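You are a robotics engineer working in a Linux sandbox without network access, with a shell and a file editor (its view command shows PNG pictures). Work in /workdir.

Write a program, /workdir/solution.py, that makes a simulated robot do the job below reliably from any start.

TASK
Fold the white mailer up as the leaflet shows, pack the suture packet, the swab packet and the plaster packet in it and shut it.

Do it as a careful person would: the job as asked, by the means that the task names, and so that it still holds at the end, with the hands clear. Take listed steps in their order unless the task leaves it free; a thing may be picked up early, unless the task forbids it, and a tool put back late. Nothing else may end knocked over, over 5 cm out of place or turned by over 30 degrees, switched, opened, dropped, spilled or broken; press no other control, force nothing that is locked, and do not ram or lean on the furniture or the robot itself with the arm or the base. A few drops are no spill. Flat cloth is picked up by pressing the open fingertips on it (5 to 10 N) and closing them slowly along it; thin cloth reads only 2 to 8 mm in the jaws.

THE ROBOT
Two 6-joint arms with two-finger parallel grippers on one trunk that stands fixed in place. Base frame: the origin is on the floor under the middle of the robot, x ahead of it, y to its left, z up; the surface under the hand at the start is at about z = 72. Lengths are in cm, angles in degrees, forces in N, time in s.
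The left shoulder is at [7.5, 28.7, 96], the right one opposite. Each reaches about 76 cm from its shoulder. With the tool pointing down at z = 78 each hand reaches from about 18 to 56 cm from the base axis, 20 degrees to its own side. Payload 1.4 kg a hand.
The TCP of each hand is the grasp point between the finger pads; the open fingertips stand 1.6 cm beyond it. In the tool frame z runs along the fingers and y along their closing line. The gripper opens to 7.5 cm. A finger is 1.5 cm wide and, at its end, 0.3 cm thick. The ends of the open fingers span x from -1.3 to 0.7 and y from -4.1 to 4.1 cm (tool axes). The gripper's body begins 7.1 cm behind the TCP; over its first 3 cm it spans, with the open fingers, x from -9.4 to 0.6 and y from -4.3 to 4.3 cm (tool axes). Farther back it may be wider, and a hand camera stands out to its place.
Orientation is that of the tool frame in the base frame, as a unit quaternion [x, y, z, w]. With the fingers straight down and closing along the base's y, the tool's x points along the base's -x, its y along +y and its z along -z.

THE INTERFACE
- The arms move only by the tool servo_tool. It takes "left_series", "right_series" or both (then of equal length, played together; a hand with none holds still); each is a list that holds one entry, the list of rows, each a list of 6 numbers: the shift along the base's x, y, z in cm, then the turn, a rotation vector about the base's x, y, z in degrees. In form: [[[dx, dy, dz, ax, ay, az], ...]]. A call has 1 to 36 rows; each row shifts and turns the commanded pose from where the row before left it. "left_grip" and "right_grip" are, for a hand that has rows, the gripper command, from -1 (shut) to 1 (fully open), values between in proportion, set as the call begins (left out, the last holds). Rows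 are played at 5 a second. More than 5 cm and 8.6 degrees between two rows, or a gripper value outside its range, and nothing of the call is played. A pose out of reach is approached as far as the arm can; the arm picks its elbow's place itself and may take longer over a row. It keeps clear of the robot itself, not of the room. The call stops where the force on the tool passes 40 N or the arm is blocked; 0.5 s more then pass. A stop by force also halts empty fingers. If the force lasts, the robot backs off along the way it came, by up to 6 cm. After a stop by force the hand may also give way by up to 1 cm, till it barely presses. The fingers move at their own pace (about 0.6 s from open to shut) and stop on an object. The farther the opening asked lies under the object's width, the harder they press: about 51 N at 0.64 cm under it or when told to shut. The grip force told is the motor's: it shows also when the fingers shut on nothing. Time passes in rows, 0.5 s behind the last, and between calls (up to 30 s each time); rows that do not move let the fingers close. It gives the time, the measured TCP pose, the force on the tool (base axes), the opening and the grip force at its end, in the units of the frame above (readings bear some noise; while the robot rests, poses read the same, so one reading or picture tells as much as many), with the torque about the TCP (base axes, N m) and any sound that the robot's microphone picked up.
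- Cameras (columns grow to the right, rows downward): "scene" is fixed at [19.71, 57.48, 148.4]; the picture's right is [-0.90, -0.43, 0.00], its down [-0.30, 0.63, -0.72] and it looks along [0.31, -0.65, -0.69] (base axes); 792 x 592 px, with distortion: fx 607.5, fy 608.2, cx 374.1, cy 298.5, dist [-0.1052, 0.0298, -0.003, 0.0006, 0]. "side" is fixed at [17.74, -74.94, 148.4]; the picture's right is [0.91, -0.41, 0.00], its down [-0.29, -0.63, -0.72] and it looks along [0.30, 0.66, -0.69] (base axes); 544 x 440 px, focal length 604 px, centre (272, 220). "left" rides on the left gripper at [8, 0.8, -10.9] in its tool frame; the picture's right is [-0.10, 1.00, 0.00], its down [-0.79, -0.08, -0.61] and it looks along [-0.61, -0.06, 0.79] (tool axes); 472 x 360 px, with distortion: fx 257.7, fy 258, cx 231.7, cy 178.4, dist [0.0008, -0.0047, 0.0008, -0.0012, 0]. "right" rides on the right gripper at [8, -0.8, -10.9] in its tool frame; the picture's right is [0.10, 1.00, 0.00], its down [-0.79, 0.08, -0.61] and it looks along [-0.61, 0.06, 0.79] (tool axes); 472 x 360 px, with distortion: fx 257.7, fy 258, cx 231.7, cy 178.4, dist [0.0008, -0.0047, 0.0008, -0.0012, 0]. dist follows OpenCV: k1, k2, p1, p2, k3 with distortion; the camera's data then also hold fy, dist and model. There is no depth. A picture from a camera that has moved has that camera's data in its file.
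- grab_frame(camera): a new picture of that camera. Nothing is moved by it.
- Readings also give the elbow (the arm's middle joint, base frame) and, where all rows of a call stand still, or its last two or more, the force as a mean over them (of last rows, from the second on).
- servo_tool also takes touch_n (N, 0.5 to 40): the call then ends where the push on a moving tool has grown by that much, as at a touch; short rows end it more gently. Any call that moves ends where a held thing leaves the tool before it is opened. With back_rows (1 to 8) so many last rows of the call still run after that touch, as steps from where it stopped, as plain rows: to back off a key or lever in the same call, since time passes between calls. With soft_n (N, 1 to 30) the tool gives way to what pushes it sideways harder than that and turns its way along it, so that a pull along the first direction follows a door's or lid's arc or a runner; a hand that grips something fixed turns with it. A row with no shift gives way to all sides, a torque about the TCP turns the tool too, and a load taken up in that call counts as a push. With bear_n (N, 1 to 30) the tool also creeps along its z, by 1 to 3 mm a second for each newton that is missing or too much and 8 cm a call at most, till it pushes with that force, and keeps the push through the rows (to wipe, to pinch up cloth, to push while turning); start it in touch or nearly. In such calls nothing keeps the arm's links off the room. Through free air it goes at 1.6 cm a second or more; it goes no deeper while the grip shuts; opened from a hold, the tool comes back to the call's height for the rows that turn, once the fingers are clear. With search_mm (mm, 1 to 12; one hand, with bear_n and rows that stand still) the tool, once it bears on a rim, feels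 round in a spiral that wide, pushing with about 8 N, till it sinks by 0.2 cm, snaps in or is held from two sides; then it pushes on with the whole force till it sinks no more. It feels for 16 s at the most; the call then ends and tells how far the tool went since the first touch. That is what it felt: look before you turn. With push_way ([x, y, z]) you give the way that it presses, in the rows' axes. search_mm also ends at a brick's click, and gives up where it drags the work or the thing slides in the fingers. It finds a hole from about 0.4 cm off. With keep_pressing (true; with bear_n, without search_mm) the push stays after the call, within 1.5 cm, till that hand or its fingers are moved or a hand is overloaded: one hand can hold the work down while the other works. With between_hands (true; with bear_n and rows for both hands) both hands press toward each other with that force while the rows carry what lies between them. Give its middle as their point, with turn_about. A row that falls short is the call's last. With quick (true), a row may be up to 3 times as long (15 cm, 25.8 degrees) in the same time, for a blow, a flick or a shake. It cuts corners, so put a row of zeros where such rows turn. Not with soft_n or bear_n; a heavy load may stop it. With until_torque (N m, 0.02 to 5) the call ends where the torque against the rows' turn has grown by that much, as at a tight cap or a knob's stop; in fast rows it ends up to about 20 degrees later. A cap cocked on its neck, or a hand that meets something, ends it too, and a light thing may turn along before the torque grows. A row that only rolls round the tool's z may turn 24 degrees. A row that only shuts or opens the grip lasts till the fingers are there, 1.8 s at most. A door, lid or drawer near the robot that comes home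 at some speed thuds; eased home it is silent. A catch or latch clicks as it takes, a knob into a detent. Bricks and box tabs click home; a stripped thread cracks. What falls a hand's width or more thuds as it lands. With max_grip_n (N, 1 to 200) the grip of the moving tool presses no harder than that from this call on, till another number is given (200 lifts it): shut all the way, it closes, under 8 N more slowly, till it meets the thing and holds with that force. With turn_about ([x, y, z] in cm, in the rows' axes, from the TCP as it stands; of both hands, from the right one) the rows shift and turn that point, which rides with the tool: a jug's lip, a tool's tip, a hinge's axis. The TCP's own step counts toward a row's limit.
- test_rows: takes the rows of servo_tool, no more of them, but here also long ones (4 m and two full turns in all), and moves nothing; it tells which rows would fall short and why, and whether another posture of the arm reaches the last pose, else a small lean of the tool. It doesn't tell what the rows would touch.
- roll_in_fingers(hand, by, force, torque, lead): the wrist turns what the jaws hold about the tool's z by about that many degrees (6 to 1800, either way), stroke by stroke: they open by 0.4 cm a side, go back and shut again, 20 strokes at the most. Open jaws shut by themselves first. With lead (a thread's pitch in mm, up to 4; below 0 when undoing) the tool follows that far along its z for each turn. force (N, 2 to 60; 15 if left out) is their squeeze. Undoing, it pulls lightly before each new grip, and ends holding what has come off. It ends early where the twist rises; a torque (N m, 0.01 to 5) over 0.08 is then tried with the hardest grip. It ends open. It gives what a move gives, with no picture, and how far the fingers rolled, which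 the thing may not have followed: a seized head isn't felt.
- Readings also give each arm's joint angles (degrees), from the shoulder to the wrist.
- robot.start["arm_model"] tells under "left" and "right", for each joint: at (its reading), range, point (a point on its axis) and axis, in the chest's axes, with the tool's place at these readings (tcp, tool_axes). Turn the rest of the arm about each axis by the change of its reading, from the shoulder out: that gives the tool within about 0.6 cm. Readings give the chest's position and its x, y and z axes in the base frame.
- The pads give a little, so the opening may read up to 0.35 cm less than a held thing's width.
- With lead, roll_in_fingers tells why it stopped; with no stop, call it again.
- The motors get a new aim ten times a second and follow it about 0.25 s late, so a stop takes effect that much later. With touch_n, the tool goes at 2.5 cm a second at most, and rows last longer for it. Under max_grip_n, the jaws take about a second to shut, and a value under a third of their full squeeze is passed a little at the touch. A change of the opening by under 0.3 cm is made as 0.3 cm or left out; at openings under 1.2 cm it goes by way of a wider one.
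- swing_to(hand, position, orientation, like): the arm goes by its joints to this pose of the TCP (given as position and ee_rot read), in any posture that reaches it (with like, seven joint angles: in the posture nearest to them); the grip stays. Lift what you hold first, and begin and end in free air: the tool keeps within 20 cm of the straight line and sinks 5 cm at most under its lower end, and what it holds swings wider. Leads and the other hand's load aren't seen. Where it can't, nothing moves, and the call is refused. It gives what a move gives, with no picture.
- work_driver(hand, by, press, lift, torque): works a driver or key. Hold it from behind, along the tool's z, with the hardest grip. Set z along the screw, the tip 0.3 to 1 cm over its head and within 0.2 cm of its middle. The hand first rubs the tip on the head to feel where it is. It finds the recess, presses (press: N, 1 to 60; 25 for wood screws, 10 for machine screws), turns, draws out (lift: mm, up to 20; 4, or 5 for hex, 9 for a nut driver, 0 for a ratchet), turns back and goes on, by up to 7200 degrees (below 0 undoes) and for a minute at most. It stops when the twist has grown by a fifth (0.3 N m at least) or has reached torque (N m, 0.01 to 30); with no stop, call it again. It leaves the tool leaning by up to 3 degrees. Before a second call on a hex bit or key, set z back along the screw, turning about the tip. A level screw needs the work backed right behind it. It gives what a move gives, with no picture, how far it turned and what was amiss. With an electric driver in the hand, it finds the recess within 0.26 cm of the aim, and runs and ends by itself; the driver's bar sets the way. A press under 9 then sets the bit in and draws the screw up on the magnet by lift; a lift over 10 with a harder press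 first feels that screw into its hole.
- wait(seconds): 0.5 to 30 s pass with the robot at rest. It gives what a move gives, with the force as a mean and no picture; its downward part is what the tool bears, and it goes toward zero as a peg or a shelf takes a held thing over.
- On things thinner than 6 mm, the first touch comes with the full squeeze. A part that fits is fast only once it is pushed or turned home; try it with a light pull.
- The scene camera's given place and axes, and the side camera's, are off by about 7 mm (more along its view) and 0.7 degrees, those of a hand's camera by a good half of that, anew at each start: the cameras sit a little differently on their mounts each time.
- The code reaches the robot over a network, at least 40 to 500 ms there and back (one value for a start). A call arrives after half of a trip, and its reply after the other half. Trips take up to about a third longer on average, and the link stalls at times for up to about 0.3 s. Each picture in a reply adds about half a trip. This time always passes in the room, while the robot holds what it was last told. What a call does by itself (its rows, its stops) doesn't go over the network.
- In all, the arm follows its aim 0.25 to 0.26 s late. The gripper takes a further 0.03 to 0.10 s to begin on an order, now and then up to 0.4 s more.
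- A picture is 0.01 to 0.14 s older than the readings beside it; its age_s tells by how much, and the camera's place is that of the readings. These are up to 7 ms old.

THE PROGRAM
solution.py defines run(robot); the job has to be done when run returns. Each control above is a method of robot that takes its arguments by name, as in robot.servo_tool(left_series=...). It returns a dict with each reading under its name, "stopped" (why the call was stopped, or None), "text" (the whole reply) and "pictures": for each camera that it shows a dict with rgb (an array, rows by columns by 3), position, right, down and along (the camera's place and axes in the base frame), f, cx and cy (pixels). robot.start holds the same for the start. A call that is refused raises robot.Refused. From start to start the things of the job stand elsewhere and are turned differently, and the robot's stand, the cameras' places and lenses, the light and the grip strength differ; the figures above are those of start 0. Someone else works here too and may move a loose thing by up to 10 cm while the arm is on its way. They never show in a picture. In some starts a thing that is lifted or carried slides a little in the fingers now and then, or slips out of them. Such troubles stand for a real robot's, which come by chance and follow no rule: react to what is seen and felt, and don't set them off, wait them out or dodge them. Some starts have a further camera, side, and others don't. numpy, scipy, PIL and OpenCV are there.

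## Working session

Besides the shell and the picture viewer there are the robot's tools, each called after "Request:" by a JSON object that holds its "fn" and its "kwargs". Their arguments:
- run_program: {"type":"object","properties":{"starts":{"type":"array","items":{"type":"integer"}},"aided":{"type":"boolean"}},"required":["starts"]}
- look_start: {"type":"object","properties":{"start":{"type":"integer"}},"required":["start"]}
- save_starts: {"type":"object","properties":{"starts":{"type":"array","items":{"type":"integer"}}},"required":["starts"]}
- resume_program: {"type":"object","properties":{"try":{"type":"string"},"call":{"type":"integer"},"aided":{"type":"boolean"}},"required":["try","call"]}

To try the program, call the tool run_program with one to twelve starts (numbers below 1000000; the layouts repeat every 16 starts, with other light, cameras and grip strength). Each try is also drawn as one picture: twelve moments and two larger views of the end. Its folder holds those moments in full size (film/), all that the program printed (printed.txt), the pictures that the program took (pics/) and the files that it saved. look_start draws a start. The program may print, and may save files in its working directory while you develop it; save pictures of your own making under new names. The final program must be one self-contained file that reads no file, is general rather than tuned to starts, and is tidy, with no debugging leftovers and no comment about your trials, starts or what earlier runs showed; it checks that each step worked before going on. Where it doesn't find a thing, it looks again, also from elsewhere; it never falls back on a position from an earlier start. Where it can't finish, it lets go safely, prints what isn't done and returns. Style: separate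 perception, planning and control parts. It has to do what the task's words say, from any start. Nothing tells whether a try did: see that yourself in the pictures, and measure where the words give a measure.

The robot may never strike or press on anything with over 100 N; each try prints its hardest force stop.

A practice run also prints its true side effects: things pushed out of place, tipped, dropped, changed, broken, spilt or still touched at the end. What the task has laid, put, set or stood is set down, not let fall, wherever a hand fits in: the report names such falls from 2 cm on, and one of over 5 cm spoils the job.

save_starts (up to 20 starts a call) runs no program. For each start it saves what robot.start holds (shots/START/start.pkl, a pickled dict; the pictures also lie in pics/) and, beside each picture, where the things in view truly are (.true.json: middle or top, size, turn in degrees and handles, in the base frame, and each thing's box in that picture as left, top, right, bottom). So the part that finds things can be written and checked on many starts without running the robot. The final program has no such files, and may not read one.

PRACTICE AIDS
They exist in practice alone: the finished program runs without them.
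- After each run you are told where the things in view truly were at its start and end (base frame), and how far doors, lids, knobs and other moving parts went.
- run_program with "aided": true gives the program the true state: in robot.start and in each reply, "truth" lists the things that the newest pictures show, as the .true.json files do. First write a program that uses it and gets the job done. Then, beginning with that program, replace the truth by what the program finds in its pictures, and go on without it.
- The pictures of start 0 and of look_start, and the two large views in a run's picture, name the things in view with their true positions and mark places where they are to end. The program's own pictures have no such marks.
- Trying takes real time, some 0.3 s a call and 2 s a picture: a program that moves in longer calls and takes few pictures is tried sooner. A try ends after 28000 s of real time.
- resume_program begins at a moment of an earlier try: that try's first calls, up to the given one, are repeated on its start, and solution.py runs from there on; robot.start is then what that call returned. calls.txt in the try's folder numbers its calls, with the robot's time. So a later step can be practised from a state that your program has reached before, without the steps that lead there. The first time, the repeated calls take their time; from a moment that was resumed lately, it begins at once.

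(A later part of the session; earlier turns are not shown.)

```bash
cd /workdir; cat src/20_arm.py; cat src/33_track.py; cat dev/e8.py; cat dev/hooks.py; cat dev/lg.sh
```

```text
# ======================================================================================
# The arms: kinematics, and how the true pose differs from the one that is read
# ======================================================================================

JOINTS = [0, 1, 3, 4, 5, 6]                                     # of the seven that are listed
STIFFNESS = np.array([75, 80, 72, 13, 11, 9.0])                 # N m per rad
FRICTION_LAG = np.array([0.35, 1.16, 0.85, 0.77, 0.68, 0.7])    # reading behind the command
BACKLASH = np.array([0.17, 0.08, 0.03, 0.04, 0.11, 0.09])       # link behind the reading
SAG = np.array([0, 0.02, 0, 0.3, 1.3, 0.4])                     # reading off the command, deg per N m
FLEX = np.array([0, 0.04, -0.03, 0.5, 1.15, 0])                 # link off the reading, deg per N m
# Spread of what calibration finds: joint zeros, camera mount (shift, turn), arm foot (shift, turn).
CALIBRATION_SPREAD = np.repeat([0.8, 2.5, 0.3, 0.35, 1.2, 0.8], 3)
# Sections of a finger, from its end up: z, least and greatest x, and thickness, in the tool frame.
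FINGER = ((1.6, -0.85, 0.25, 0.24), (0, -2.2, 0.3, 0.6), (-2.7, -4.5, 0.45, 1.5), (-5.2, -9.2, 0.6, 2.35),
          (-7.1, -9.4, 0.6, 2.35))
HAND_CORNERS = np.array([(x, y, z) for x, y, z in ((9, 1.5, -10), (9.5, 1.5, -13), (-9.4, 6, -6), (0.6, 6, -6))
                         for y in (-y, y)])
BEAM_CORNER = 16, 87    # x and z of its upper front edge


def hand_shapes(opening):
    """Convex pieces of the fingers and the gripper's body, in the tool frame."""
    pieces = [[(x, way * (opening / 2 + y), z) for z, *xs, thickness in pair for x in xs for y in (0, thickness)]
              for way in (1, -1) for pair in zip(FINGER, FINGER[1:])]
    return np.array([*pieces, [(x, y, z) for x in (-9.4, 0.6) for y in (-4.3, 4.3) for z in (-7.1, -10)]])


class Arm:
    def __init__(self, start, side):
        model = start["arm_model"][SIDE_NAME[side]]
        chest, axes = np.array(start["chest position"]), np.array(start["chest axes"])
        self.home = np.array(model["at"])[JOINTS]
        self.limits = np.array(model["range"])[JOINTS].T
        self.points = np.array(model["point"])[JOINTS] @ axes + chest
        self.axes = unit(np.array(model["axis"])[JOINTS] @ axes)
        self.tcp = np.array(model["tcp"]) @ axes + chest
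        self.tool = Rotation.from_matrix((np.array(model["tool_axes"]) @ axes).T).as_matrix()
        self.errors = np.zeros(len(CALIBRATION_SPREAD))

    def chain(self, q):
        """TCP, tool axes, and a point and the direction of each joint's axis."""
        turn, shift, points, axes = np.eye(3), np.zeros(3), [], []
        for point, axis, angle in zip(self.points, self.axes, q - self.home):
            points.append(turn @ point + shift)
            axes.append(turn @ axis)
            turn = turn @ rotation(axis * angle)
            shift = points[-1] - turn @ point
        return turn @ self.tcp + shift, turn @ self.tool, np.array(points), np.array(axes)

    def pose(self, q):
        return self.chain(q)[:2]

    def solve(self, point, turn, q, at, limits):
        """Joint angles near q that bring the hand's point `at` to a pose; None if it is out of reach.

        Where a joint is at the end of its range, the hand may lean a little off the wanted turn.
        """
        low, high = limits + [[2], [-2]]
        for lever in (15, 1.5):
            for _ in range(25):
                tcp, tool, points, axes = self.chain(q)
                reached, twist = tcp + tool @ at, rotvec_of(turn @ tool.T)
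                error = np.r_[point - reached, lever * np.radians(twist)]
                if np.linalg.norm(error) < 0.01:
                    return q
                jacobian = np.vstack([np.cross(axes, reached - points).T, lever * axes.T])
                for _ in range(2):
                    step = np.degrees(jacobian.T @ np.linalg.solve(jacobian @ jacobian.T + 0.3 * np.eye(6), error))
                    jacobian[:, (q <= low) & (step < 0) | (q >= high) & (step > 0)] = 0
                q = np.clip(q + step * min(1, 25 / (np.abs(step).max() + 1e-9)), low, high)
                if np.abs(step).max() < 0.003:
                    break
        return q if np.linalg.norm(point - reached) < 0.2 and np.linalg.norm(twist) < 12 else None

    def torques(self, q, point, force):
        """What each joint bears when a force acts on the hand at a point."""
        _, _, points, axes = self.chain(q)
        return np.cross(axes, point - points) @ force / 100

    def weight_torques(self, q):
        tcp, tool, points, axes = self.chain(q)
        masses = ((1, 1.0, (points[1] + points[2]) / 2), (2, 1.1, (points[2] + points[3]) / 2),
                  (3, 0.5, 0.8 * points[3] + 0.2 * tcp), (5, 0.8, tcp + tool @ [-3, 0, -12]))
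        return sum(np.cross(axes, middle - points)[:, 2] * (np.arange(6) <= link) * -0.0981 * mass
                   for link, mass, middle in masses)

    def joint_errors(self, q, moving):
        return self.errors[:6] + FLEX * self.weight_torques(q) - BACKLASH * moving

    def true_pose(self, q, moving):
        """Where the TCP truly is at these readings; `moving` tells each joint's last direction."""
        tcp, tool = self.pose(q + self.joint_errors(q, moving))
        foot, tilt = self.points[0], rotation(self.errors[15:])
        return foot + self.errors[12:15] + tilt @ (tcp - foot), tilt @ tool

    def readings_for(self, point, turn, q, at):
        """Readings near q at which the hand's point `at` truly has this pose, backlash aside."""
        foot, tilt = self.points[0], rotation(self.errors[15:])
        errors = self.joint_errors(q, 0)
        found = self.solve(foot + tilt.T @ (point - foot - self.errors[12:15]), tilt.T @ turn, q + errors, at,
                           self.limits + errors)
        return None if found is None else found - errors

    def shortfall(self, goal):
        """By how much the hand has to lean off a waypoint to get there with some reach to spare; inf if it can't."""
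        point = goal.point + 1.2 * unit(goal.point - self.points[1])
        q = self.solve(point, goal.turn, self.home, goal.at, self.limits + [[4], [-4]])
        return np.inf if q is None or self.near_trunk(q) else np.linalg.norm(rotvec_of(goal.turn @ self.pose(q)[1].T))

    def reaches(self, *waypoints, slack=1):
        return all(self.shortfall(goal) < slack for goal in waypoints)

    def near_trunk(self, q):
        """How far the hand is too near to the beam that carries the arms."""
        tcp, tool = self.pose(q)
        x, _, z = (tcp + HAND_CORNERS @ tool.T).T
        return max(np.minimum(BEAM_CORNER[0] - x, BEAM_CORNER[1] - z).max() + 3, 0)

    def clear_of_trunk(self, q):
        tcp, tool = self.pose(q)
        found = self.solve(tcp + [self.near_trunk(q), 0, 0], tool, q, np.zeros(3), self.limits)
        return q if found is None else found

    def true_camera(self, view):
        """Place and axes (rows) of the hand's camera when it took this view."""
        tcp, tool = view.read_pose
        true_tcp, true_tool = self.true_pose(view.joints, view.moving)
        offset = tool.T @ (view.read_position - tcp) + self.errors[6:9]
        return true_tcp + true_tool @ offset, view.read_axes @ tool @ (true_tool @ rotation(self.errors[9:12])).T

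    def calibrate(self, sightings):
        """Fits the arm's errors to (view, found camera place, found axes, covariance) of several views."""
        for _ in range(4):
            normal, right = np.diag(CALIBRATION_SPREAD ** -2), -self.errors / CALIBRATION_SPREAD ** 2
            misfits = []
            for view, position, axes, covariance in sightings:
                expected, expected_axes = self.true_camera(view)
                misfit = np.r_[position - expected, rotvec_of(axes.T @ expected_axes)]
                _, tool, points, joint_axes = self.chain(view.joints)
                by_joints = np.vstack([np.radians(np.cross(joint_axes, expected - points).T), joint_axes.T])
                by_foot = np.eye(6)
                by_foot[:3, 3:] = -np.radians(cross_matrix(expected - points[0]))
                jacobian = np.hstack([by_joints, np.kron(np.eye(2), tool), by_foot])
                weight = np.linalg.inv(covariance + 0.1 ** 2 * by_joints @ by_joints.T + 0.03 ** 2 * np.eye(6))
                misfits.append(np.sqrt(misfit @ weight @ misfit / 6))
                if self.errors.any():
                    weight = weight / (1 + (misfits[-1] / 3) ** 2)
                normal += jacobian.T @ weight @ jacobian
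                right += jacobian.T @ weight @ misfit
            self.errors = self.errors + np.linalg.solve(normal, right)
        return np.array(misfits)


# ======================================================================================
# Perception: following the mailer as it is folded
# ======================================================================================

DIRECTIONS = 24
# How far each kind of crease may stand folded, and in what steps that is searched.
FOLD_RANGES = {"front wall": (120, 3), "back wall": (110, 2), "lid": (100, 2), "tuck flap": (130, 4), "ear": (110, 4),
               "outer wall": (100, 3), "inner wall": (185, 4), "lid wing": (130, 4)}
FLAPS = [name for name in CREASES if not name.endswith("top")]


class Evidence:
    """For each pixel and direction: how much more a view shows an edge there than round about."""

    def __init__(self, view, tolerance):
        slope = np.array(np.gradient(view.grey)[::-1])
        size, angle = np.hypot(*slope), np.arctan2(-slope[1], -slope[0])
        grid = np.float32(np.indices(size.shape)[::-1])
        ahead, behind = (cv2.remap(size, *(grid + way * slope / (size + 1e-6)), cv2.INTER_LINEAR) for way in (1, -1))
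        faint = max(2.5 * np.median(size[view.blocked == 0]), 3.5)
        ridges = (size >= ahead) * (size > behind) * size ** 3 / (size ** 3 + faint ** 3) * (view.blocked == 0)
        signed = [ridges * np.maximum(np.cos(angle - way), 0) ** 16 for way in np.arange(DIRECTIONS) * 2 * np.pi / DIRECTIONS]
        either = [one + other for one, other in zip(signed, signed[DIRECTIONS // 2:])]
        self.view, self.maps = view, []
        for image in np.float32(signed + either):
            near, around = (2.5 * tolerance * cv2.GaussianBlur(image, (0, 0), width) for width in (tolerance, 3 * tolerance))
            self.maps.append(np.minimum(near, 1) - 0.5 * np.minimum(around, 1) - 0.2)
        self.maps = np.array(self.maps) * (view.blocked == 0)

    def score(self, outline, pixels=None):
        """How well the edges of an outline are borne out, at its own pixels or at other sets of them."""
        pixels = outline.pixels if pixels is None else pixels
        way = np.int32(np.rint(np.arctan2(*outline.across.T[::-1]) * DIRECTIONS / 2 / np.pi))
        which = np.where(outline.lit, way % DIRECTIONS, DIRECTIONS + way % (DIRECTIONS // 2))
        shown = self.view.shows(pixels)
        columns, rows = np.moveaxis(np.int32(np.rint(pixels * shown[..., None])), -1, 0)
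        return (self.maps[which, rows, columns] * shown) @ outline.weights()


def merit(evidence, mailer):
    return sum(seen.score(Outline(seen.view, mailer, 2)) for seen in evidence)


def search_place(evidence, mailer, reach, step, unsure=()):
    """The mailer moved, within a reach (cm, degrees), to where its edges are borne out best. Near is favoured."""
    shifts = np.array([(x, y, 0) for x, y in product(steps(-reach[0], reach[0], step[0]), repeat=2)])
    sure, places = ~CARRIED[:, [name in unsure for name in CREASES]].any(1), []
    for turn in steps(-reach[1], reach[1], step[1]):
        total = -6 * np.log1p((shifts ** 2).sum(1) + (turn / 4) ** 2)
        for seen in evidence:
            outline = Outline(seen.view, mailer.moved_to(*mailer.pose + [0, 0, turn]), 2)
            outline.length *= np.where(sure[outline.panel], 1, 0.15)
            total += seen.score(outline, seen.view.project(outline.points + shifts[:, None]))
        places.append((total.max(), *mailer.pose + shifts[total.argmax()] + [0, 0, turn]))
    return mailer.moved_to(*max(places)[1:])


def whole_fold(mailer, flap):
    """A flap's fold. An inner wall shares its bend with the narrow top that it hangs on."""
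    return mailer.folds[flap] + (mailer.folds[PANELS[flap].parent] if flap.endswith("inner wall") else 0)


def refolded(mailer, folds):
    for flap, fold in folds.items():
        top = {PANELS[flap].parent: 0.55 * max(fold - 25, 0)} if flap.endswith("inner wall") else {}
        mailer = mailer.with_folds({**top, flap: fold - sum(top.values())})
    fixed = mailer.fixed_folds()
    held = {wall: np.clip(mailer.folds[wall], 80, 92) for wall in (FRONT, BACK) if fixed}
    return mailer.with_folds({**fixed, **held})


def search_folds(evidence, mailer, flaps, likely, pull, reach=200, coarse=1):
    """The mailer with these flaps at the folds that are borne out best. Those of the likely mailers are favoured."""
    def choices(flap):
        most, step = next(limits for kind, limits in FOLD_RANGES.items() if flap.endswith(kind))
        now = whole_fold(mailer, flap)
        return steps(max(now - reach, -3), min(now + reach, most), coarse * step)

    def worth(folds):
        off = np.linalg.norm(expected - folds, axis=1).min()
        return merit(evidence, refolded(mailer, dict(zip(flaps, folds)))) - pull * np.log1p((off / 8) ** 2)

    expected = np.array([[whole_fold(one, flap) for flap in flaps] for one in likely])
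    return refolded(mailer, dict(zip(flaps, max([*expected, *product(*map(choices, flaps))], key=worth))))


def search_flap(evidence, mailer, flap, likely, pull):
    """The same for one flap over its whole range. An outer wall is searched together with its inner wall."""
    if not flap.endswith("outer wall"):
        return search_folds(evidence, mailer, [flap], likely, pull)
    pair = [flap, flap.replace("outer", "inner")]
    mailer = search_folds(evidence, mailer, pair, likely, pull, coarse=2.5)
    for each in pair:
        mailer = search_folds(evidence, mailer, [each], likely, pull, reach=12)
    return mailer


def fit_mailer(evidence, mailer, before, stirred):
    """Searches and fits the place and folds of a mailer that is roughly known."""
    def refined(mailer, spans):
        folds = [0 if name in mailer.fixed_folds() else 8 if name in stirred else 3 if mailer.folds[name] > 5 else 1
                 for name in CREASES]
        return fit_edges([seen.view for seen in evidence], mailer, spans, (0.5, 1.5), folds, (0.06, 0.12))

    likely = [mailer, before]
    for flap in sorted(FLAPS, key=lambda flap: "outer" not in flap):
        if flap in stirred and ("outer" in flap or flap not in mailer.fixed_folds()):
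            mailer = search_flap(evidence, mailer, flap, likely, 5)
    fit = refined(mailer, (4, 3))
    mailer = fit.mailer
    for flap in FLAPS if len(evidence) > 1 else ():
        own, carried = np.array(list(PANELS)) == flap, CARRIED[:, CREASES.index(flap)]
        found = min((fit.support[panels].sum() + 3) / (fit.expected[panels].sum() + 1) for panels in (own, carried))
        if flap not in mailer.fixed_folds():
            if found < 0.55:
                mailer = search_flap(evidence, mailer, flap, [mailer], 10)
            elif found < 0.85 and mailer.folds[flap] > 5:
                mailer = search_folds(evidence, mailer, [flap], [mailer], 8, reach=15)
        elif found < 0.4 and "outer" in flap:
            mailer = search_flap(evidence, mailer, flap, [mailer], 10)
    return refined(mailer, (3, 2))


def track_mailer(views, before, stirred):
    """Finds the mailer anew; `stirred` holds the likely folds of the creases that were worked on."""
    guess = before.with_folds({**{name: 0.0 for name, fold in before.folds.items() if fold < 4}, **stirred})
    evidence, fits = [Evidence(view, 1.3) for view in views], []

    def beginnings():
        yield search_place(evidence, guess, (2.1, 6), (0.3, 1.5), stirred), stirred
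        yield guess, stirred
        if len(views) > 1:
            rough, loose = [Evidence(view, 3) for view in views], [name for name in FLAPS if guess.folds[name] > 5]
            far = [search_place(rough, mailer, (13, 36), (0.7, 3)) for mailer in [guess] + [before] * bool(stirred)]
            if guess.folds["back wall"] < 20:
                far += [guess.moved_to(*find_blank(view).mailer.pose) for view in views]
            yield search_place(evidence, max(far, key=partial(merit, rough)), (0.9, 3), (0.3, 1)), [*stirred, *loose]
            yield search_place(evidence, fits[0].mailer, (0.9, 3), (0.3, 1)), [*stirred, *loose]

    for mailer, unsure in beginnings():
        fits.append(fit_mailer(evidence, mailer, before, unsure))
        fits.sort(key=lambda fit: -merit(evidence, fit.mailer))
        if fits[0].share > 0.7:
            break
    return fits[0]
import time
_track=track_mailer
def track_mailer(views,before,stirred):
    t=time.process_time(); fit=_track(views,before,stirred); track_mailer.last=f'{len(views)}v {time.process_time()-t:.1f}s {fit.share:.2f}/{fit.expected.sum():.0f}'; return fit
_survey=Job.survey
OVERRIDE=True
def _checked_survey(self,*sides):
    spy=self.crew.robot; lost=None
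    try: _survey(self,*sides)
    except Trouble as e: lost=e
    if not spy.truth or getattr(spy.job,'frame',None) is None:
        spy.say(spy.n,'SEEN',track_mailer.last,self.mailer.pose,*[f'{short(n)}={v:.0f}' for n,v in self.mailer.folds.items() if abs(v)>3],'LOST' if lost else '')
        if lost: raise lost
        return
    T,M,ages=spy.true_mailer(),self.mailer,spy.ages(); d=(M.origin-T.origin)@about_z(T.yaw); dy=wrapped(M.yaw-T.yaw)
    far=SIDE_NAME[-sides[0]] if len(sides)==1 else '#'
    err={n:whole_fold(M,n)-whole_fold(T,n) for n in FLAPS if ages[n]<len(sides) and not n.startswith(far)}
    wrong=[n for n,e in err.items() if abs(e)>15]; off=np.linalg.norm(d)>.9 or abs(dy)>3.5
    spy.say(spy.n,'SEEN',track_mailer.last,f'd {d[0]:.2f} {d[1]:.2f} {dy:.1f}',*[f'{short(n)}{whole_fold(T,n):.0f}{e:+.0f}' for n,e in err.items() if abs(e)>3.5],'WRONG' if wrong or off else '','LOST' if lost else '')
    if OVERRIDE and (wrong or off or lost):
        self.mailer=replace(T,folds={n:T.folds[n] if ages[n]<len(sides) else M.folds[n] for n in CREASES}); self.stirred={}
    elif lost: raise lost
Job.survey=_checked_survey
_take=Crew.take
def _timed_take(self,reply):
    if reply.get('t',0)>1900 and not getattr(self,'late',0): self.late=1; raise GiveUp('dev time limit')
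    return _take(self,reply)
Crew.take=_timed_take

# ---------------------------------------------------------------- development hooks
import sys,os,inspect,copy; sys.path.insert(0,'/workdir/dev')
import ck
np.set_printoptions(precision=1,suppress=True,linewidth=200)
def short(n): return n.replace('white mailer ','').replace('right ','R').replace('left ','L').replace(' wall','').replace('wall ','').replace('front ear','fe').replace('back ear','be').replace('lid wing','wing').replace(' flap','').replace('outer','out').replace('inner','in')
_rtj=Hand.command_for
def _spy_rtj(self,q,at=TIP,push=np.zeros(3)): self.at=at; return _rtj(self,q,at,push)
Hand.command_for=_spy_rtj
_look=Crew.look
def _spy_look(self,camera):
    v=_look(self,camera); s=self.robot
    if isinstance(s,Spy):
        w=copy.copy(v); w.rgb=cv2.imencode('.png',np.ascontiguousarray(v.rgb))[1]; w.grey=w.blocked=None; w.hidden=np.packbits(v.hidden>0)
        ck.dump((s.n,camera,w,s.true_mailer() if s.truth else None,s.job.mailer,{k:t for k,t in s.truth.items() if 'packet' in k},dict(s.job.stirred),inspect.stack(0)[2 if '<' in inspect.stack(0)[1].function else 1].function,s.ages()),s.views,globals())
    return v
Crew.look=_spy_look
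class Spy:
    def __init__(s,robot):
        s.robot=robot; s.Refused=robot.Refused; s.start=robot.start; s.n=0; s.log=open('log.txt','w'); s.views=open('views.pkl','wb'); s.truth={}; s.shown={}; s.job=None
        s.skip_to=None; s.stop_at='#'; s.resumed=robot.start.get('t',1)>0; s.note(s.start)
        if s.resumed:
            run,n,s.skip_to,s.stop_at=open('/workdir/dev/resume.txt').read().split(); s.n=int(n)
            s.old,s.truth,s.start,s.extra=ck.load(open(f'/workdir/runs/{run}/ck_{n}.pkl','rb'),globals(),s)
    def mark(s,label='',extra=None):
        ck.dump((s.job,s.truth,dict(s.start,pictures={}),extra),open(f'ck_{s.n}.pkl','wb'),globals(),s); s.say(s.n,'MARK',label)
    def note(s,r):
        for t in r.get('truth') or []: s.truth[t['name']]=dict(t,n=s.n)
    def ages(s): return {n:s.n-s.truth.get('white mailer '+n,{'n':-999})['n'] for n in CREASES}
    def true_mailer(s):
        m=s.truth['white mailer']; f=dict(s.job.mailer.folds) if s.job.mailer else dict.fromkeys(CREASES,0.)
        f.update({n:s.truth['white mailer '+n]['now'] for n in CREASES if 'white mailer '+n in s.truth})
        M=Mailer(*m['centre'][:2],wrapped(m['yaw']+90),f)
        if getattr(s.job,'frame',None) is not None: a,b=s.job.frame; M=M.moved_to(*(b.origin+about_z(b.yaw-a.yaw)@(M.origin-a.origin))[:2],wrapped(M.yaw+b.yaw-a.yaw))
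        return M
    def say(s,*a): print(*a,file=s.log,flush=True)
    def __getattr__(s,name):
        def call(**a):
            s.n+=1; r=getattr(s.robot,name)(**a); s.note(r); who=[f.function for f in inspect.stack(0)[1:7] if f.function not in('play','take','<listcomp>','run','_spy_look')][:2]; txt=''
            if 'white mailer' in s.truth:
                m=s.true_mailer(); ch={n:v for n,v in m.folds.items() if abs(v-s.shown.get(n,0))>2}; s.shown.update(ch); tilt=s.truth['white mailer']['tilt']
                txt=f"box {m.x:.1f} {m.y:.1f} {m.yaw:.0f}{' T%d'%tilt if tilt>1 else ''} | "+' '.join(f'{short(n)}={v:.0f}' for n,v in ch.items())
            else: m=s.job.mailer
            for side,h in s.job.crew.hands.items():
                if h.name+'_series' in a and m is not None:
                    h.read(r); P=Place(m,side)
                    at=getattr(h,'at',TIP); at=at if abs(at[1])<.01 else np.array([at[0],np.sign(at[1])*h.opening/2,at[2]])
                    txt+=f" | {h.name[0]} {P.local(h.point(at))} F{np.round(P.axes.T@-h.force).astype(int)} op{h.opening:.1f}"+(f" g{h.squeeze:.0f}" if h.squeeze>1 and h.opening>.05 else '')
            s.say(f"{s.n} t{r.get('t',0):.0f} {'<'.join(who)}",txt,*[f'{k}:{v}' for k,v in r.items() if not k.startswith(('left_','right_','chest','left joints','right joints','stopped in')) and k not in('text','t','truth','pictures','taken') and v]); return r
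        return call
def dev_job(robot):
    spy=Spy(robot); job=spy.job=Job(spy)
    if spy.resumed:
        crew=job.crew; job.__dict__.update(spy.old.__dict__); crew.__dict__.update(job.crew.__dict__); job.crew=crew
    return spy,job

_achieve=Job.achieve
def _spy_achieve(self,what,done,step,*a,tries=4):
    spy=self.crew.robot
    if spy.skip_to and spy.skip_to not in what: return
    spy.skip_to=None
    if spy.stop_at in what: raise GiveUp('dev stop')
    def logged(*a):
        if 'straight' not in what or True: spy.mark(what)
        try: step(*a)
        except Trouble as e: spy.say(spy.n,'TROUBLE',e); raise
    _achieve(self,what,done,logged,*a,tries=tries)
Job.achieve=_spy_achieve
_bear=Job.get_bearings
def _spy_bear(self):
    _bear(self); spy=self.crew.robot
    if spy.truth:
        t=spy.true_mailer(); self.frame=t,self.mailer
        spy.say(spy.n,'BEARINGS off',self.mailer.pose-t.pose,'station',self.station,list(self.crew.fixed_poses),*[f"{k[:3]} {np.hypot(p.x-spy.truth[k]['centre'][0],p.y-spy.truth[k]['centre'][1]):.1f}" for k,p in self.packets.items() if k in spy.truth])
    for h in self.crew.hands.values(): spy.say('cal',h.arm.errors)
Job.get_bearings=_spy_bear
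def run(robot):
    spy,job=dev_job(robot)
    try: job.do(); print('DONE')
    except GiveUp as e: print('GAVE UP',e)
    spy.mark('end')
    with suppress(Trouble): job.crew.swing(*map(parked,SIDES),openings=dict.fromkeys(SIDES,OPEN))
    job.crew.look('scene')
#!/bin/bash
# lg.sh run first last [filter-out regex]
sed -n "/^$2 /,/^$3 /p" /workdir/runs/$1/log.txt | grep -v "_spy\|look<\|stand_by${4:+\|$4}" | sed -E 's/ stops so far.*//; s/box ([0-9.]+) ([-0-9.]+) /\1,\2,/; s/follow<//; s/_side_wall//g; s/ \|  \|/ |/; s/ t[0-9]+ / /; s/stopped:stopped in row/STOP/; s/ \((right|left) hand\): the//; s/\[ +/[/g; s/  +/ /g' | cut -c1-${W:-125}
```

```bash
cd /workdir; ls runs | tail -30; ls runs/053_start33
```

```text
049_start1
049_start11
049_start14
049_start4
050_start16
050_start17
050_start18
050_start20
050_start21
050_start22
050_start24
050_start25
050_start27
050_start28
050_start29
050_start30
051_start18
052_start18
053_start33
053_start34
053_start35
053_start36
053_start37
053_start38
053_start39
053_start40
053_start43
053_start45
053_start46
053_start47
calls.txt
ck_0.pkl
ck_120.pkl
ck_141.pkl
ck_152.pkl
ck_164.pkl
ck_191.pkl
ck_222.pkl
ck_243.pkl
ck_298.pkl
ck_356.pkl
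ck_395.pkl
ck_414.pkl
ck_432.pkl
ck_450.pkl
ck_469.pkl
ck_487.pkl
ck_505.pkl
ck_54.pkl
ck_547.pkl
ck_65.pkl
ck_81.pkl
ck_95.pkl
film
film.png
log.txt
pics
printed.txt
solution.py
views.pkl
```

```bash
cd /workdir; for r in 33 35 36 40 46; do echo == $r; grep -n "draw<\|press_ears\|lift_off" runs/053_start$r/log.txt | sed -E 's/^[0-9]+://; s/ stops so far.*//; s/box ([0-9.]+) ([-0-9.]+) /\1,\2,/; s/follow<//; s/ t[0-9]+ / /; s/\[ +/[/g; s/  +/ /g' | cut -c1-135 | head -28; done
```

```text
== 33
262 press_ears 41.1,0.1,-0 | front=78 back=52 Lbe=76 | l [1.7 9.7 6. ] F[0 -1 -11] op7.5
267 lift_off_ears 42.3,-0.1,-1 | back=78 Lbe=78 | l [1.8 10. 8.9] F[0 0 2] op2.0
270 press_ears 42.3,-0.1,-1 | | l [-0.9 9.5 6.2] F[1 -2 -15] op7.5
291 lift_off_ears 42.7,0.2,-0 | front=77 back=78 | l [-1.9 9.5 8.6] F[-1 0 3] op4.2
312 press_ears 41.9,0.1,-0 | back=72 | l [0.4 9.5 6.3] F[1 -1 -13] op7.5
317 lift_off_ears 42.0,0.0,-1 | | l [1.1 9.7 8.8] F[0 1 2] op4.1
320 press_ears 42.0,0.0,-1 | | l [-0.8 9.5 6.2] F[1 -2 -15] op7.3
351 lift_off_ears 42.0,-0.1,-1 | | l [-1.1 9.6 8.5] F[-2 1 2] op4.4
== 35
223 press_ears 41.2,0.4,0 | front=74 back=54 | l [0.7 9.5 6.3] F[3 -2 -14] op7.5
228 lift_off_ears 41.5,0.1,2 | back=78 | l [-0.5 9.7 8.5] F[-1 -1 2] op1.9
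231 press_ears 41.5,0.1,2 | | l [-0.8 9.5 6.3] F[1 -2 -16] op7.5
253 lift_off_ears 41.7,0.5,2 | front=76 back=77 | l [-1.2 9.3 8.7] F[-3 -1 2] op3.5
264 press_ears 41.7,0.5,2 | back=72 | l [0.7 9.5 6.3] F[1 -1 -12] op7.5
269 lift_off_ears 41.7,0.4,2 | back=73 | l [2.5 9.6 8.9] F[0 0 3] op4.2
272 press_ears 41.7,0.4,2 | | l [-0.2 9.5 6.4] F[1 -2 -15] op7.3
311 lift_off_ears 41.6,0.4,1 | Lbe=79 | l [-0.4 9.2 8.5] F[0 0 2] op3.3
== 36
354 press_ears 41.2,-0.2,-0 | front=76 back=53 | l [0.9 9.7 6.1] F[2 0 -12] op7.5
361 lift_off_ears 41.9,-0.4,1 | back=77 Lbe=77 | l [-0.4 9.8 8.7] F[-1 0 3] op1.6
364 press_ears 41.9,-0.4,1 | | l [-0.2 9.6 6.2] F[3 -1 -11] op7.3
369 lift_off_ears 42.0,-0.4,1 | back=77 | l [-0.3 9.6 8.8] F[-3 0 2] op4.5
372 press_ears 42.0,-0.4,1 | | l [0.1 9.5 6.2] F[1 -1 -12] op7.4
377 lift_off_ears 42.0,-0.4,1 | back=77 | l [-0.4 9.5 8.7] F[-2 0 3] op4.4
380 lift_off_ears 42.0,-0.4,1 | | l [-0.7 9.6 8.6] F[-3 1 2] op4.4
391 press_ears 42.0,-0.4,1 | back=74 | l [0.5 9.4 6.2] F[0 0 -11] op7.5
396 lift_off_ears 42.0,-0.5,1 | back=77 | l [1.1 9.7 8.9] F[0 0 3] op4.5
399 press_ears 42.0,-0.5,1 | | l [-0.6 9.4 6.3] F[1 -3 -14] op7.4
404 lift_off_ears 41.9,-0.5,1 | back=77 | l [-1.2 9.3 8.4] F[-1 0 2] op4.5
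407 press_ears 41.9,-0.5,1 | | l [-0.1 9.4 6.3] F[1 -1 -12] op7.5
412 lift_off_ears 41.9,-0.6,1 | back=77 | l [-0.9 9.4 8.5] F[-1 0 2] op4.4
415 lift_off_ears 41.9,-0.6,1 | | l [-1. 9.3 8.7] F[-2 0 1] op4.4
426 press_ears 41.9,-0.6,1 | | l [0.4 9.6 6.1] F[0 -1 -11] op7.5
431 lift_off_ears 41.9,-0.6,1 | back=77 | l [1.1 9.7 8.9] F[0 0 2] op4.5
434 press_ears 41.9,-0.6,1 | | l [-0.5 9.4 6.2] F[0 -2 -15] op7.4
439 lift_off_ears 41.9,-0.7,2 | back=77 | l [-0.6 9.3 8.9] F[-4 -1 3] op4.5
442 press_ears 41.9,-0.7,2 | | l [-0.2 9.6 6.2] F[3 0 -13] op7.3
447 lift_off_ears 42.2,-0.7,2 | back=77 | l [-0.4 9.3 8.7] F[-2 0 3] op4.4
450 lift_off_ears 42.2,-0.7,2 | | l [-0.4 9.4 8.8] F[-3 0 3] op4.4
461 press_ears 42.2,-0.7,2 | back=74 | l [0.6 9.5 6.2] F[1 -1 -10] op7.5
466 lift_off_ears 42.2,-0.7,2 | back=77 | l [1.5 9.6 8.7] F[1 0 2] op4.3
469 press_ears 42.2,-0.7,2 | | l [-0.4 9.6 6.2] F[2 -2 -15] op7.3
474 lift_off_ears 42.2,-0.7,2 | back=77 | l [-0.6 9.8 8.8] F[-2 0 2] op4.4
477 press_ears 42.2,-0.7,2 | | l [-0.3 9.6 6.2] F[2 -1 -13] op7.4
482 lift_off_ears 42.4,-0.8,2 | back=77 | l [-0.9 9.5 8.7] F[-2 0 2] op4.5
485 lift_off_ears 42.4,-0.8,2 | | l [-1.1 9.5 8.6] F[-3 0 2] op4.5
== 40
272 press_ears 41.5,0.2,-1 | front=75 back=52 | l [1.2 9.6 6.2] F[3 0 -12] op7.5
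277 lift_off_ears 41.9,0.0,-0 | back=77 Rin=19 | l [-0.5 9.6 8.7] F[-2 0 2] op1.9
280 press_ears 41.9,0.0,-0 | back=74 | l [-0.4 9.5 6.3] F[2 -1 -16] op7.5
285 lift_off_ears 41.9,0.0,-0 | back=76 | l [-0.4 9.4 8.6] F[-1 0 2] op4.5
288 press_ears 41.9,0.0,-0 | back=73 | l [0.3 9.9 6.3] F[-1 1 -11] op7.4
293 lift_off_ears 41.9,0.0,-0 | | l [1.2 9.9 8.7] F[0 0 2] op4.1
296 lift_off_ears 41.9,0.0,-0 | | l [1.3 10. 8.9] F[0 1 2] op4.1
307 press_ears 41.9,0.0,-0 | back=72 | l [0.9 9.5 6.2] F[0 0 -11] op7.5
312 lift_off_ears 41.9,0.0,-0 | | l [2.4 9.5 8.8] F[1 1 3] op4.4
315 press_ears 41.9,0.0,-0 | back=69 | l [0.2 9.2 6.3] F[-1 -1 -14] op7.4
320 lift_off_ears 41.9,-0.1,-0 | back=76 | l [-0.6 9.3 8.7] F[-1 -1 2] op4.1
323 press_ears 41.9,-0.1,-0 | | l [0.1 9.4 6.3] F[3 -1 -12] op7.4
328 lift_off_ears 41.9,-0.1,-0 | back=76 | l [0.7 9.3 9. ] F[0 0 2] op4.6
331 lift_off_ears 41.9,-0.1,-0 | | l [0.9 9.4 9.3] F[1 1 2] op4.6
342 press_ears 41.9,-0.1,-0 | back=71 | l [0.9 9.6 6.2] F[1 0 -12] op7.5
347 lift_off_ears 41.9,-0.1,-0 | back=70 | l [2.6 9.6 8.9] F[1 1 2] op4.5
350 press_ears 41.9,-0.1,-0 | | l [0.2 9.5 6.3] F[0 -1 -14] op7.4
355 lift_off_ears 41.9,-0.1,-0 | front=75 back=76 | l [-0.6 9.4 8.7] F[0 1 3] op3.8
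358 press_ears 41.9,-0.1,-0 | | l [0.1 9.6 6.3] F[2 -1 -13] op7.5
363 lift_off_ears 42.0,-0.1,-0 | back=76 | l [0.1 9.5 9. ] F[1 1 2] op4.2
366 lift_off_ears 42.0,-0.1,-0 | | l [0.2 9.6 9.1] F[-2 -1 3] op4.2
377 press_ears 42.0,-0.1,-0 | back=71 | l [0.9 9.4 6.2] F[0 -2 -11] op7.5
382 lift_off_ears 42.0,-0.2,-0 | | l [2.3 9.6 8.9] F[-2 0 2] op4.3
385 press_ears 42.1,-0.1,-0 | | l [-0.6 9.3 6.4] F[-2 -2 -15] op7.5
414 lift_off_ears 41.8,-0.2,-1 | | l [-0.8 9.4 8.8] F[-1 0 2] op4.1
== 46
299 press_ears 41.5,0.1,-1 | front=78 back=51 | l [1.2 9.5 6.3] F[2 -1 -12] op7.5
304 lift_off_ears 42.5,-0.2,2 | back=74 | l [-0.7 9.7 8.4] F[-1 -1 2] op2.0
307 press_ears 42.5,-0.2,2 | | l [-0.5 9.8 6.4] F[3 0 -14] op7.4
334 lift_off_ears 42.7,-0.1,2 | front=76 back=74 Lfe=79 Lbe=81 | l [-0.6 9.5 8.7] F[-2 1 2] op3.9
345 press_ears 42.7,-0.1,2 | | l [0.3 9.4 6.4] F[0 -1 -14] op7.5
350 lift_off_ears 42.8,-0.1,3 | back=67 | l [2.8 9.5 8.9] F[-1 0 2] op4.2
353 press_ears 42.8,-0.1,3 | front=79 | l [0.2 9.4 6.3] F[-1 -1 -14] op7.4
432 lift_off_ears 42.6,-0.3,2 | Lfe=78 | l [-0.3 9.4 8.5] F[-3 -2 3] op2.4
```

```bash
cd /workdir; W=150 dev/lg.sh 053_start36 362 380; echo; W=150 dev/lg.sh 053_start33 268 292;  echo; W=150 dev/lg.sh 053_start40 383 395
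```

```text
362 SEEN 1v 1.4s 0.78/345 d 0.04 -0.00 0.6 Rin21+10 
363 approach 41.9,-0.4,1 | l [0. 9.7 7.6] F[3 -1 -2] op7.4
364 press_ears 41.9,-0.4,1 | l [-0.2 9.6 6.2] F[3 -1 -11] op7.3
365 draw 41.9,-0.4,1 | back=79 | l [-0.2 9.5 6.2] F[4 -5 -21] op6.4
366 draw 41.9,-0.4,1 | back=84 | l [-0.2 9.4 6.1] F[6 -6 -22] op5.4
367 draw 42.1,-0.4,1 | back=91 | l [-0.5 9.4 5.9] F[4 -4 -22] op4.5
368 SEEN 1v 1.4s 0.74/332 d -0.02 0.01 0.2 
369 lift_off_ears 42.0,-0.4,1 | back=77 | l [-0.3 9.6 8.8] F[-3 0 2] op4.5
370 SEEN 1v 1.3s 0.84/314 d 0.06 -0.06 0.3 Rin21+11 
371 approach 42.0,-0.4,1 | l [0.2 9.5 7.8] F[3 0 -2] op7.4
372 press_ears 42.0,-0.4,1 | l [0.1 9.5 6.2] F[1 -1 -12] op7.4
373 draw 42.0,-0.4,1 | l [0.2 9.4 6.1] F[3 -5 -20] op6.5
374 draw 42.0,-0.4,1 | back=82 | l [0.3 9.3 6.1] F[4 -4 -21] op5.4
375 draw 42.0,-0.4,1 | back=91 lid=-1 Lwing=-2 | l [-0.1 9.3 5.9] F[4 -5 -23] op4.4
376 SEEN 1v 1.7s 0.71/322 d 0.11 -0.04 0.3 Rin21+11 
377 lift_off_ears 42.0,-0.4,1 | back=77 | l [-0.4 9.5 8.7] F[-2 0 3] op4.4
378 SEEN 1v 2.5s 0.80/374 d 0.02 -0.17 0.3 Rin21+14 
380 lift_off_ears 42.0,-0.4,1 | l [-0.7 9.6 8.6] F[-3 1 2] op4.4

268 SEEN 1v 1.5s 0.85/421 d 0.08 -0.03 -0.4 
269 approach 42.3,-0.1,-1 | l [0. 9.7 7.6] F[-3 0 1] op7.5
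270 press_ears 42.3,-0.1,-1 | l [-0.9 9.5 6.2] F[1 -2 -15] op7.5
271 draw 42.3,-0.1,-1 | front=81 | l [-0.9 9.4 6.1] F[6 -3 -25] op6.5
272 draw 42.4,-0.1,-1 | front=87 back=80 | l [-0.9 9.3 6. ] F[4 -4 -25] op5.6
273 draw 42.4,-0.1,-1 | front=92 | l [-0.9 9.4 5.9] F[2 -5 -23] op4.5
274 SEEN 1v 2.1s 0.68/427 d -0.00 -0.00 -0.2 
275 draw 42.4,-0.1,-1 | back=85 | l [-1.3 9.3 5.7] F[2 -1 -22] op4.1
276 SEEN 1v 2.1s 0.66/402 d 0.01 -0.09 -0.6 
277 draw 42.4,-0.1,-1 | front=88 back=87 | l [-1.5 9.3 5.6] F[3 -2 -21] op4.1
278 SEEN 1v 2.3s 0.67/388 d 0.11 -0.02 -0.8 
279 swing<roll 42.4,-0.1,-1 | r [-3.8 24. 6.9] F[-1 0 -2] op3.2
280 approach 42.4,-0.1,-1 | Lfe=77 Rout=11 | r [-1.5 19.4 6.2] F[2 0 -2] op3.2
281 roll 42.6,0.0,-0 | Rfe=90 Rbe=90 Rout=90 Rtop=-5 Rin=-26 | r [-1.4 9.5 7.1] F[6 -11 -11] op3.2
282 press_ridge 42.7,0.1,-0 | Rout=88 Rtop=-14 Rin=-41 | r [-1.7 10.1 3.9] F[3 -3 -15] op3.3 g4
283 press_ridge 42.7,0.1,-0 | Rtop=-16 | r [-2.3 10. 3.4] F[2 -3 -27] op3.4 g10
284 press_ridge 43.0,0.2,2 | Lbe=82 Rout=90 Rtop=4 Rin=-11 | r [-1.7 9.4 5.1] F[7 -8 -15] op3.2
285 seat 43.0,0.2,2 | Rtop=6 Rin=26 | r [-1.1 7.9 5.1] F[11 -3 -22] op3.3 g3
286 stroke 43.1,0.3,2 | Rtop=3 Rin=16 | r [-1.2 8.4 5.9] F[2 -1 -5] op1.9 g2 STOP 2 force on the tool passed its limit at 40 N (the readings are from 
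287 back_off 43.1,0.3,2 | Rout=83 Rtop=7 | r [-1.1 8.4 6. ] F[2 -2 -3] op4.4
288 back_off 42.7,0.2,-1 | front=86 Lfe=80 Lbe=79 Rfe=88 Rbe=88 Rout=80 Rtop=2 Rin=6 | r [-2.4 8.4 8.4] F[-4 2 2] op4.4
289 back_off 42.8,0.2,-0 T2 | Lout=2 | r [-2.7 8.3 13.2] F[0 -1 2] op4.4
291 lift_off_ears 42.7,0.2,-0 | front=77 back=78 | l [-1.9 9.5 8.6] F[-1 0 3] op4.2
292 let_go_of_ears 42.7,0.2,-0 | l [-1.9 13.9 10.4] F[0 1 2] op4.2

383 SEEN 1v 1.5s 0.82/343 d -0.09 -0.01 0.2 
384 approach 42.1,-0.1,-0 | l [-0.2 9.5 7.5] F[-4 0 2] op7.5
385 press_ears 42.1,-0.1,-0 | l [-0.6 9.3 6.4] F[-2 -2 -15] op7.5
386 draw 42.1,-0.1,-0 | front=80 back=79 | l [-0.7 9.2 6.4] F[0 -2 -21] op6.5
387 draw 42.1,-0.1,-0 | front=86 back=84 | l [-0.7 9.1 6.2] F[1 -2 -21] op5.2
388 draw 42.1,-0.1,-0 | front=91 back=87 | l [-0.7 9.2 5.9] F[0 0 -21] op4.2
389 SEEN 1v 3.0s 0.58/390 d 0.07 0.03 -0.4 front91+4 
390 draw 42.1,-0.1,-0 | front=86 back=90 | l [-1.1 9.2 5.9] F[3 -2 -20] op4.4
391 SEEN 1v 3.1s 0.72/328 d 0.12 0.01 -0.5 
392 draw 42.1,-0.1,-0 | front=90 back=88 | l [-1. 9.2 5.8] F[-1 -3 -20] op4.0
393 SEEN 1v 3.3s 0.69/319 d 0.06 0.05 -0.5 
394 swing<roll 42.1,-0.1,-0 | r [-3.9 25. 5.2] F[-1 1 -2] op3.2
395 approach 42.1,-0.1,-0 | r [-1.5 20.2 4.3] F[1 -1 -2] op3.2
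```

```bash
cd /workdir; cat > tmp/draws.py <<'E'
import re,sys,glob
for d in sorted(glob.glob('/workdir/runs/%s*'%sys.argv[1])):
    st={}; out=[]; cur=None
    for l in open(d+'/log.txt'):
        for k,v in re.findall(r' (front|back|[LR][fb]e)=(-?\d+)',l): st[k]=int(v)
        m=re.search(r'\| ([lr]) \[\s*(\S+)\s+(\S+)\s+(\S+)\s*\] F\[\s*(\S+)\s+(\S+)\s+(\S+)\s*\] op(\S+)',l)
        w=l.split()[2] if len(l.split())>2 else ''
        if m and w.startswith('approach') : pre=(st.get('front'),st.get('back'),m[2])
        if m and 'press_ears' in w and not w.startswith('approach'):
            cur=[f"{d[-2:]}/{l.split()[0]} {pre[0]},{pre[1]} u{pre[2]}"]; out.append(cur)
        if m and ('press_ears' in w or '<draw' in w) and not w.startswith('approach') and cur is not None and len(cur)<6:
            cur.append(f"{float(m[2]):+.1f},{float(m[4]):.1f}:{st['front']},{st['back']}")
    for c in out: print(' | '.join(c))
E
python3 tmp/draws.py 053; python3 tmp/draws.py 050
```

```text
Traceback (most recent call last):
  File "/workdir/tmp/draws.py", line 10, in <module>
    cur=[f"{d[-2:]}/{l.split()[0]} {pre[0]},{pre[1]} u{pre[2]}"]; out.append(cur)
                                    ^^^
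NameError: name 'pre' is not defined. Did you mean: 're'?
```

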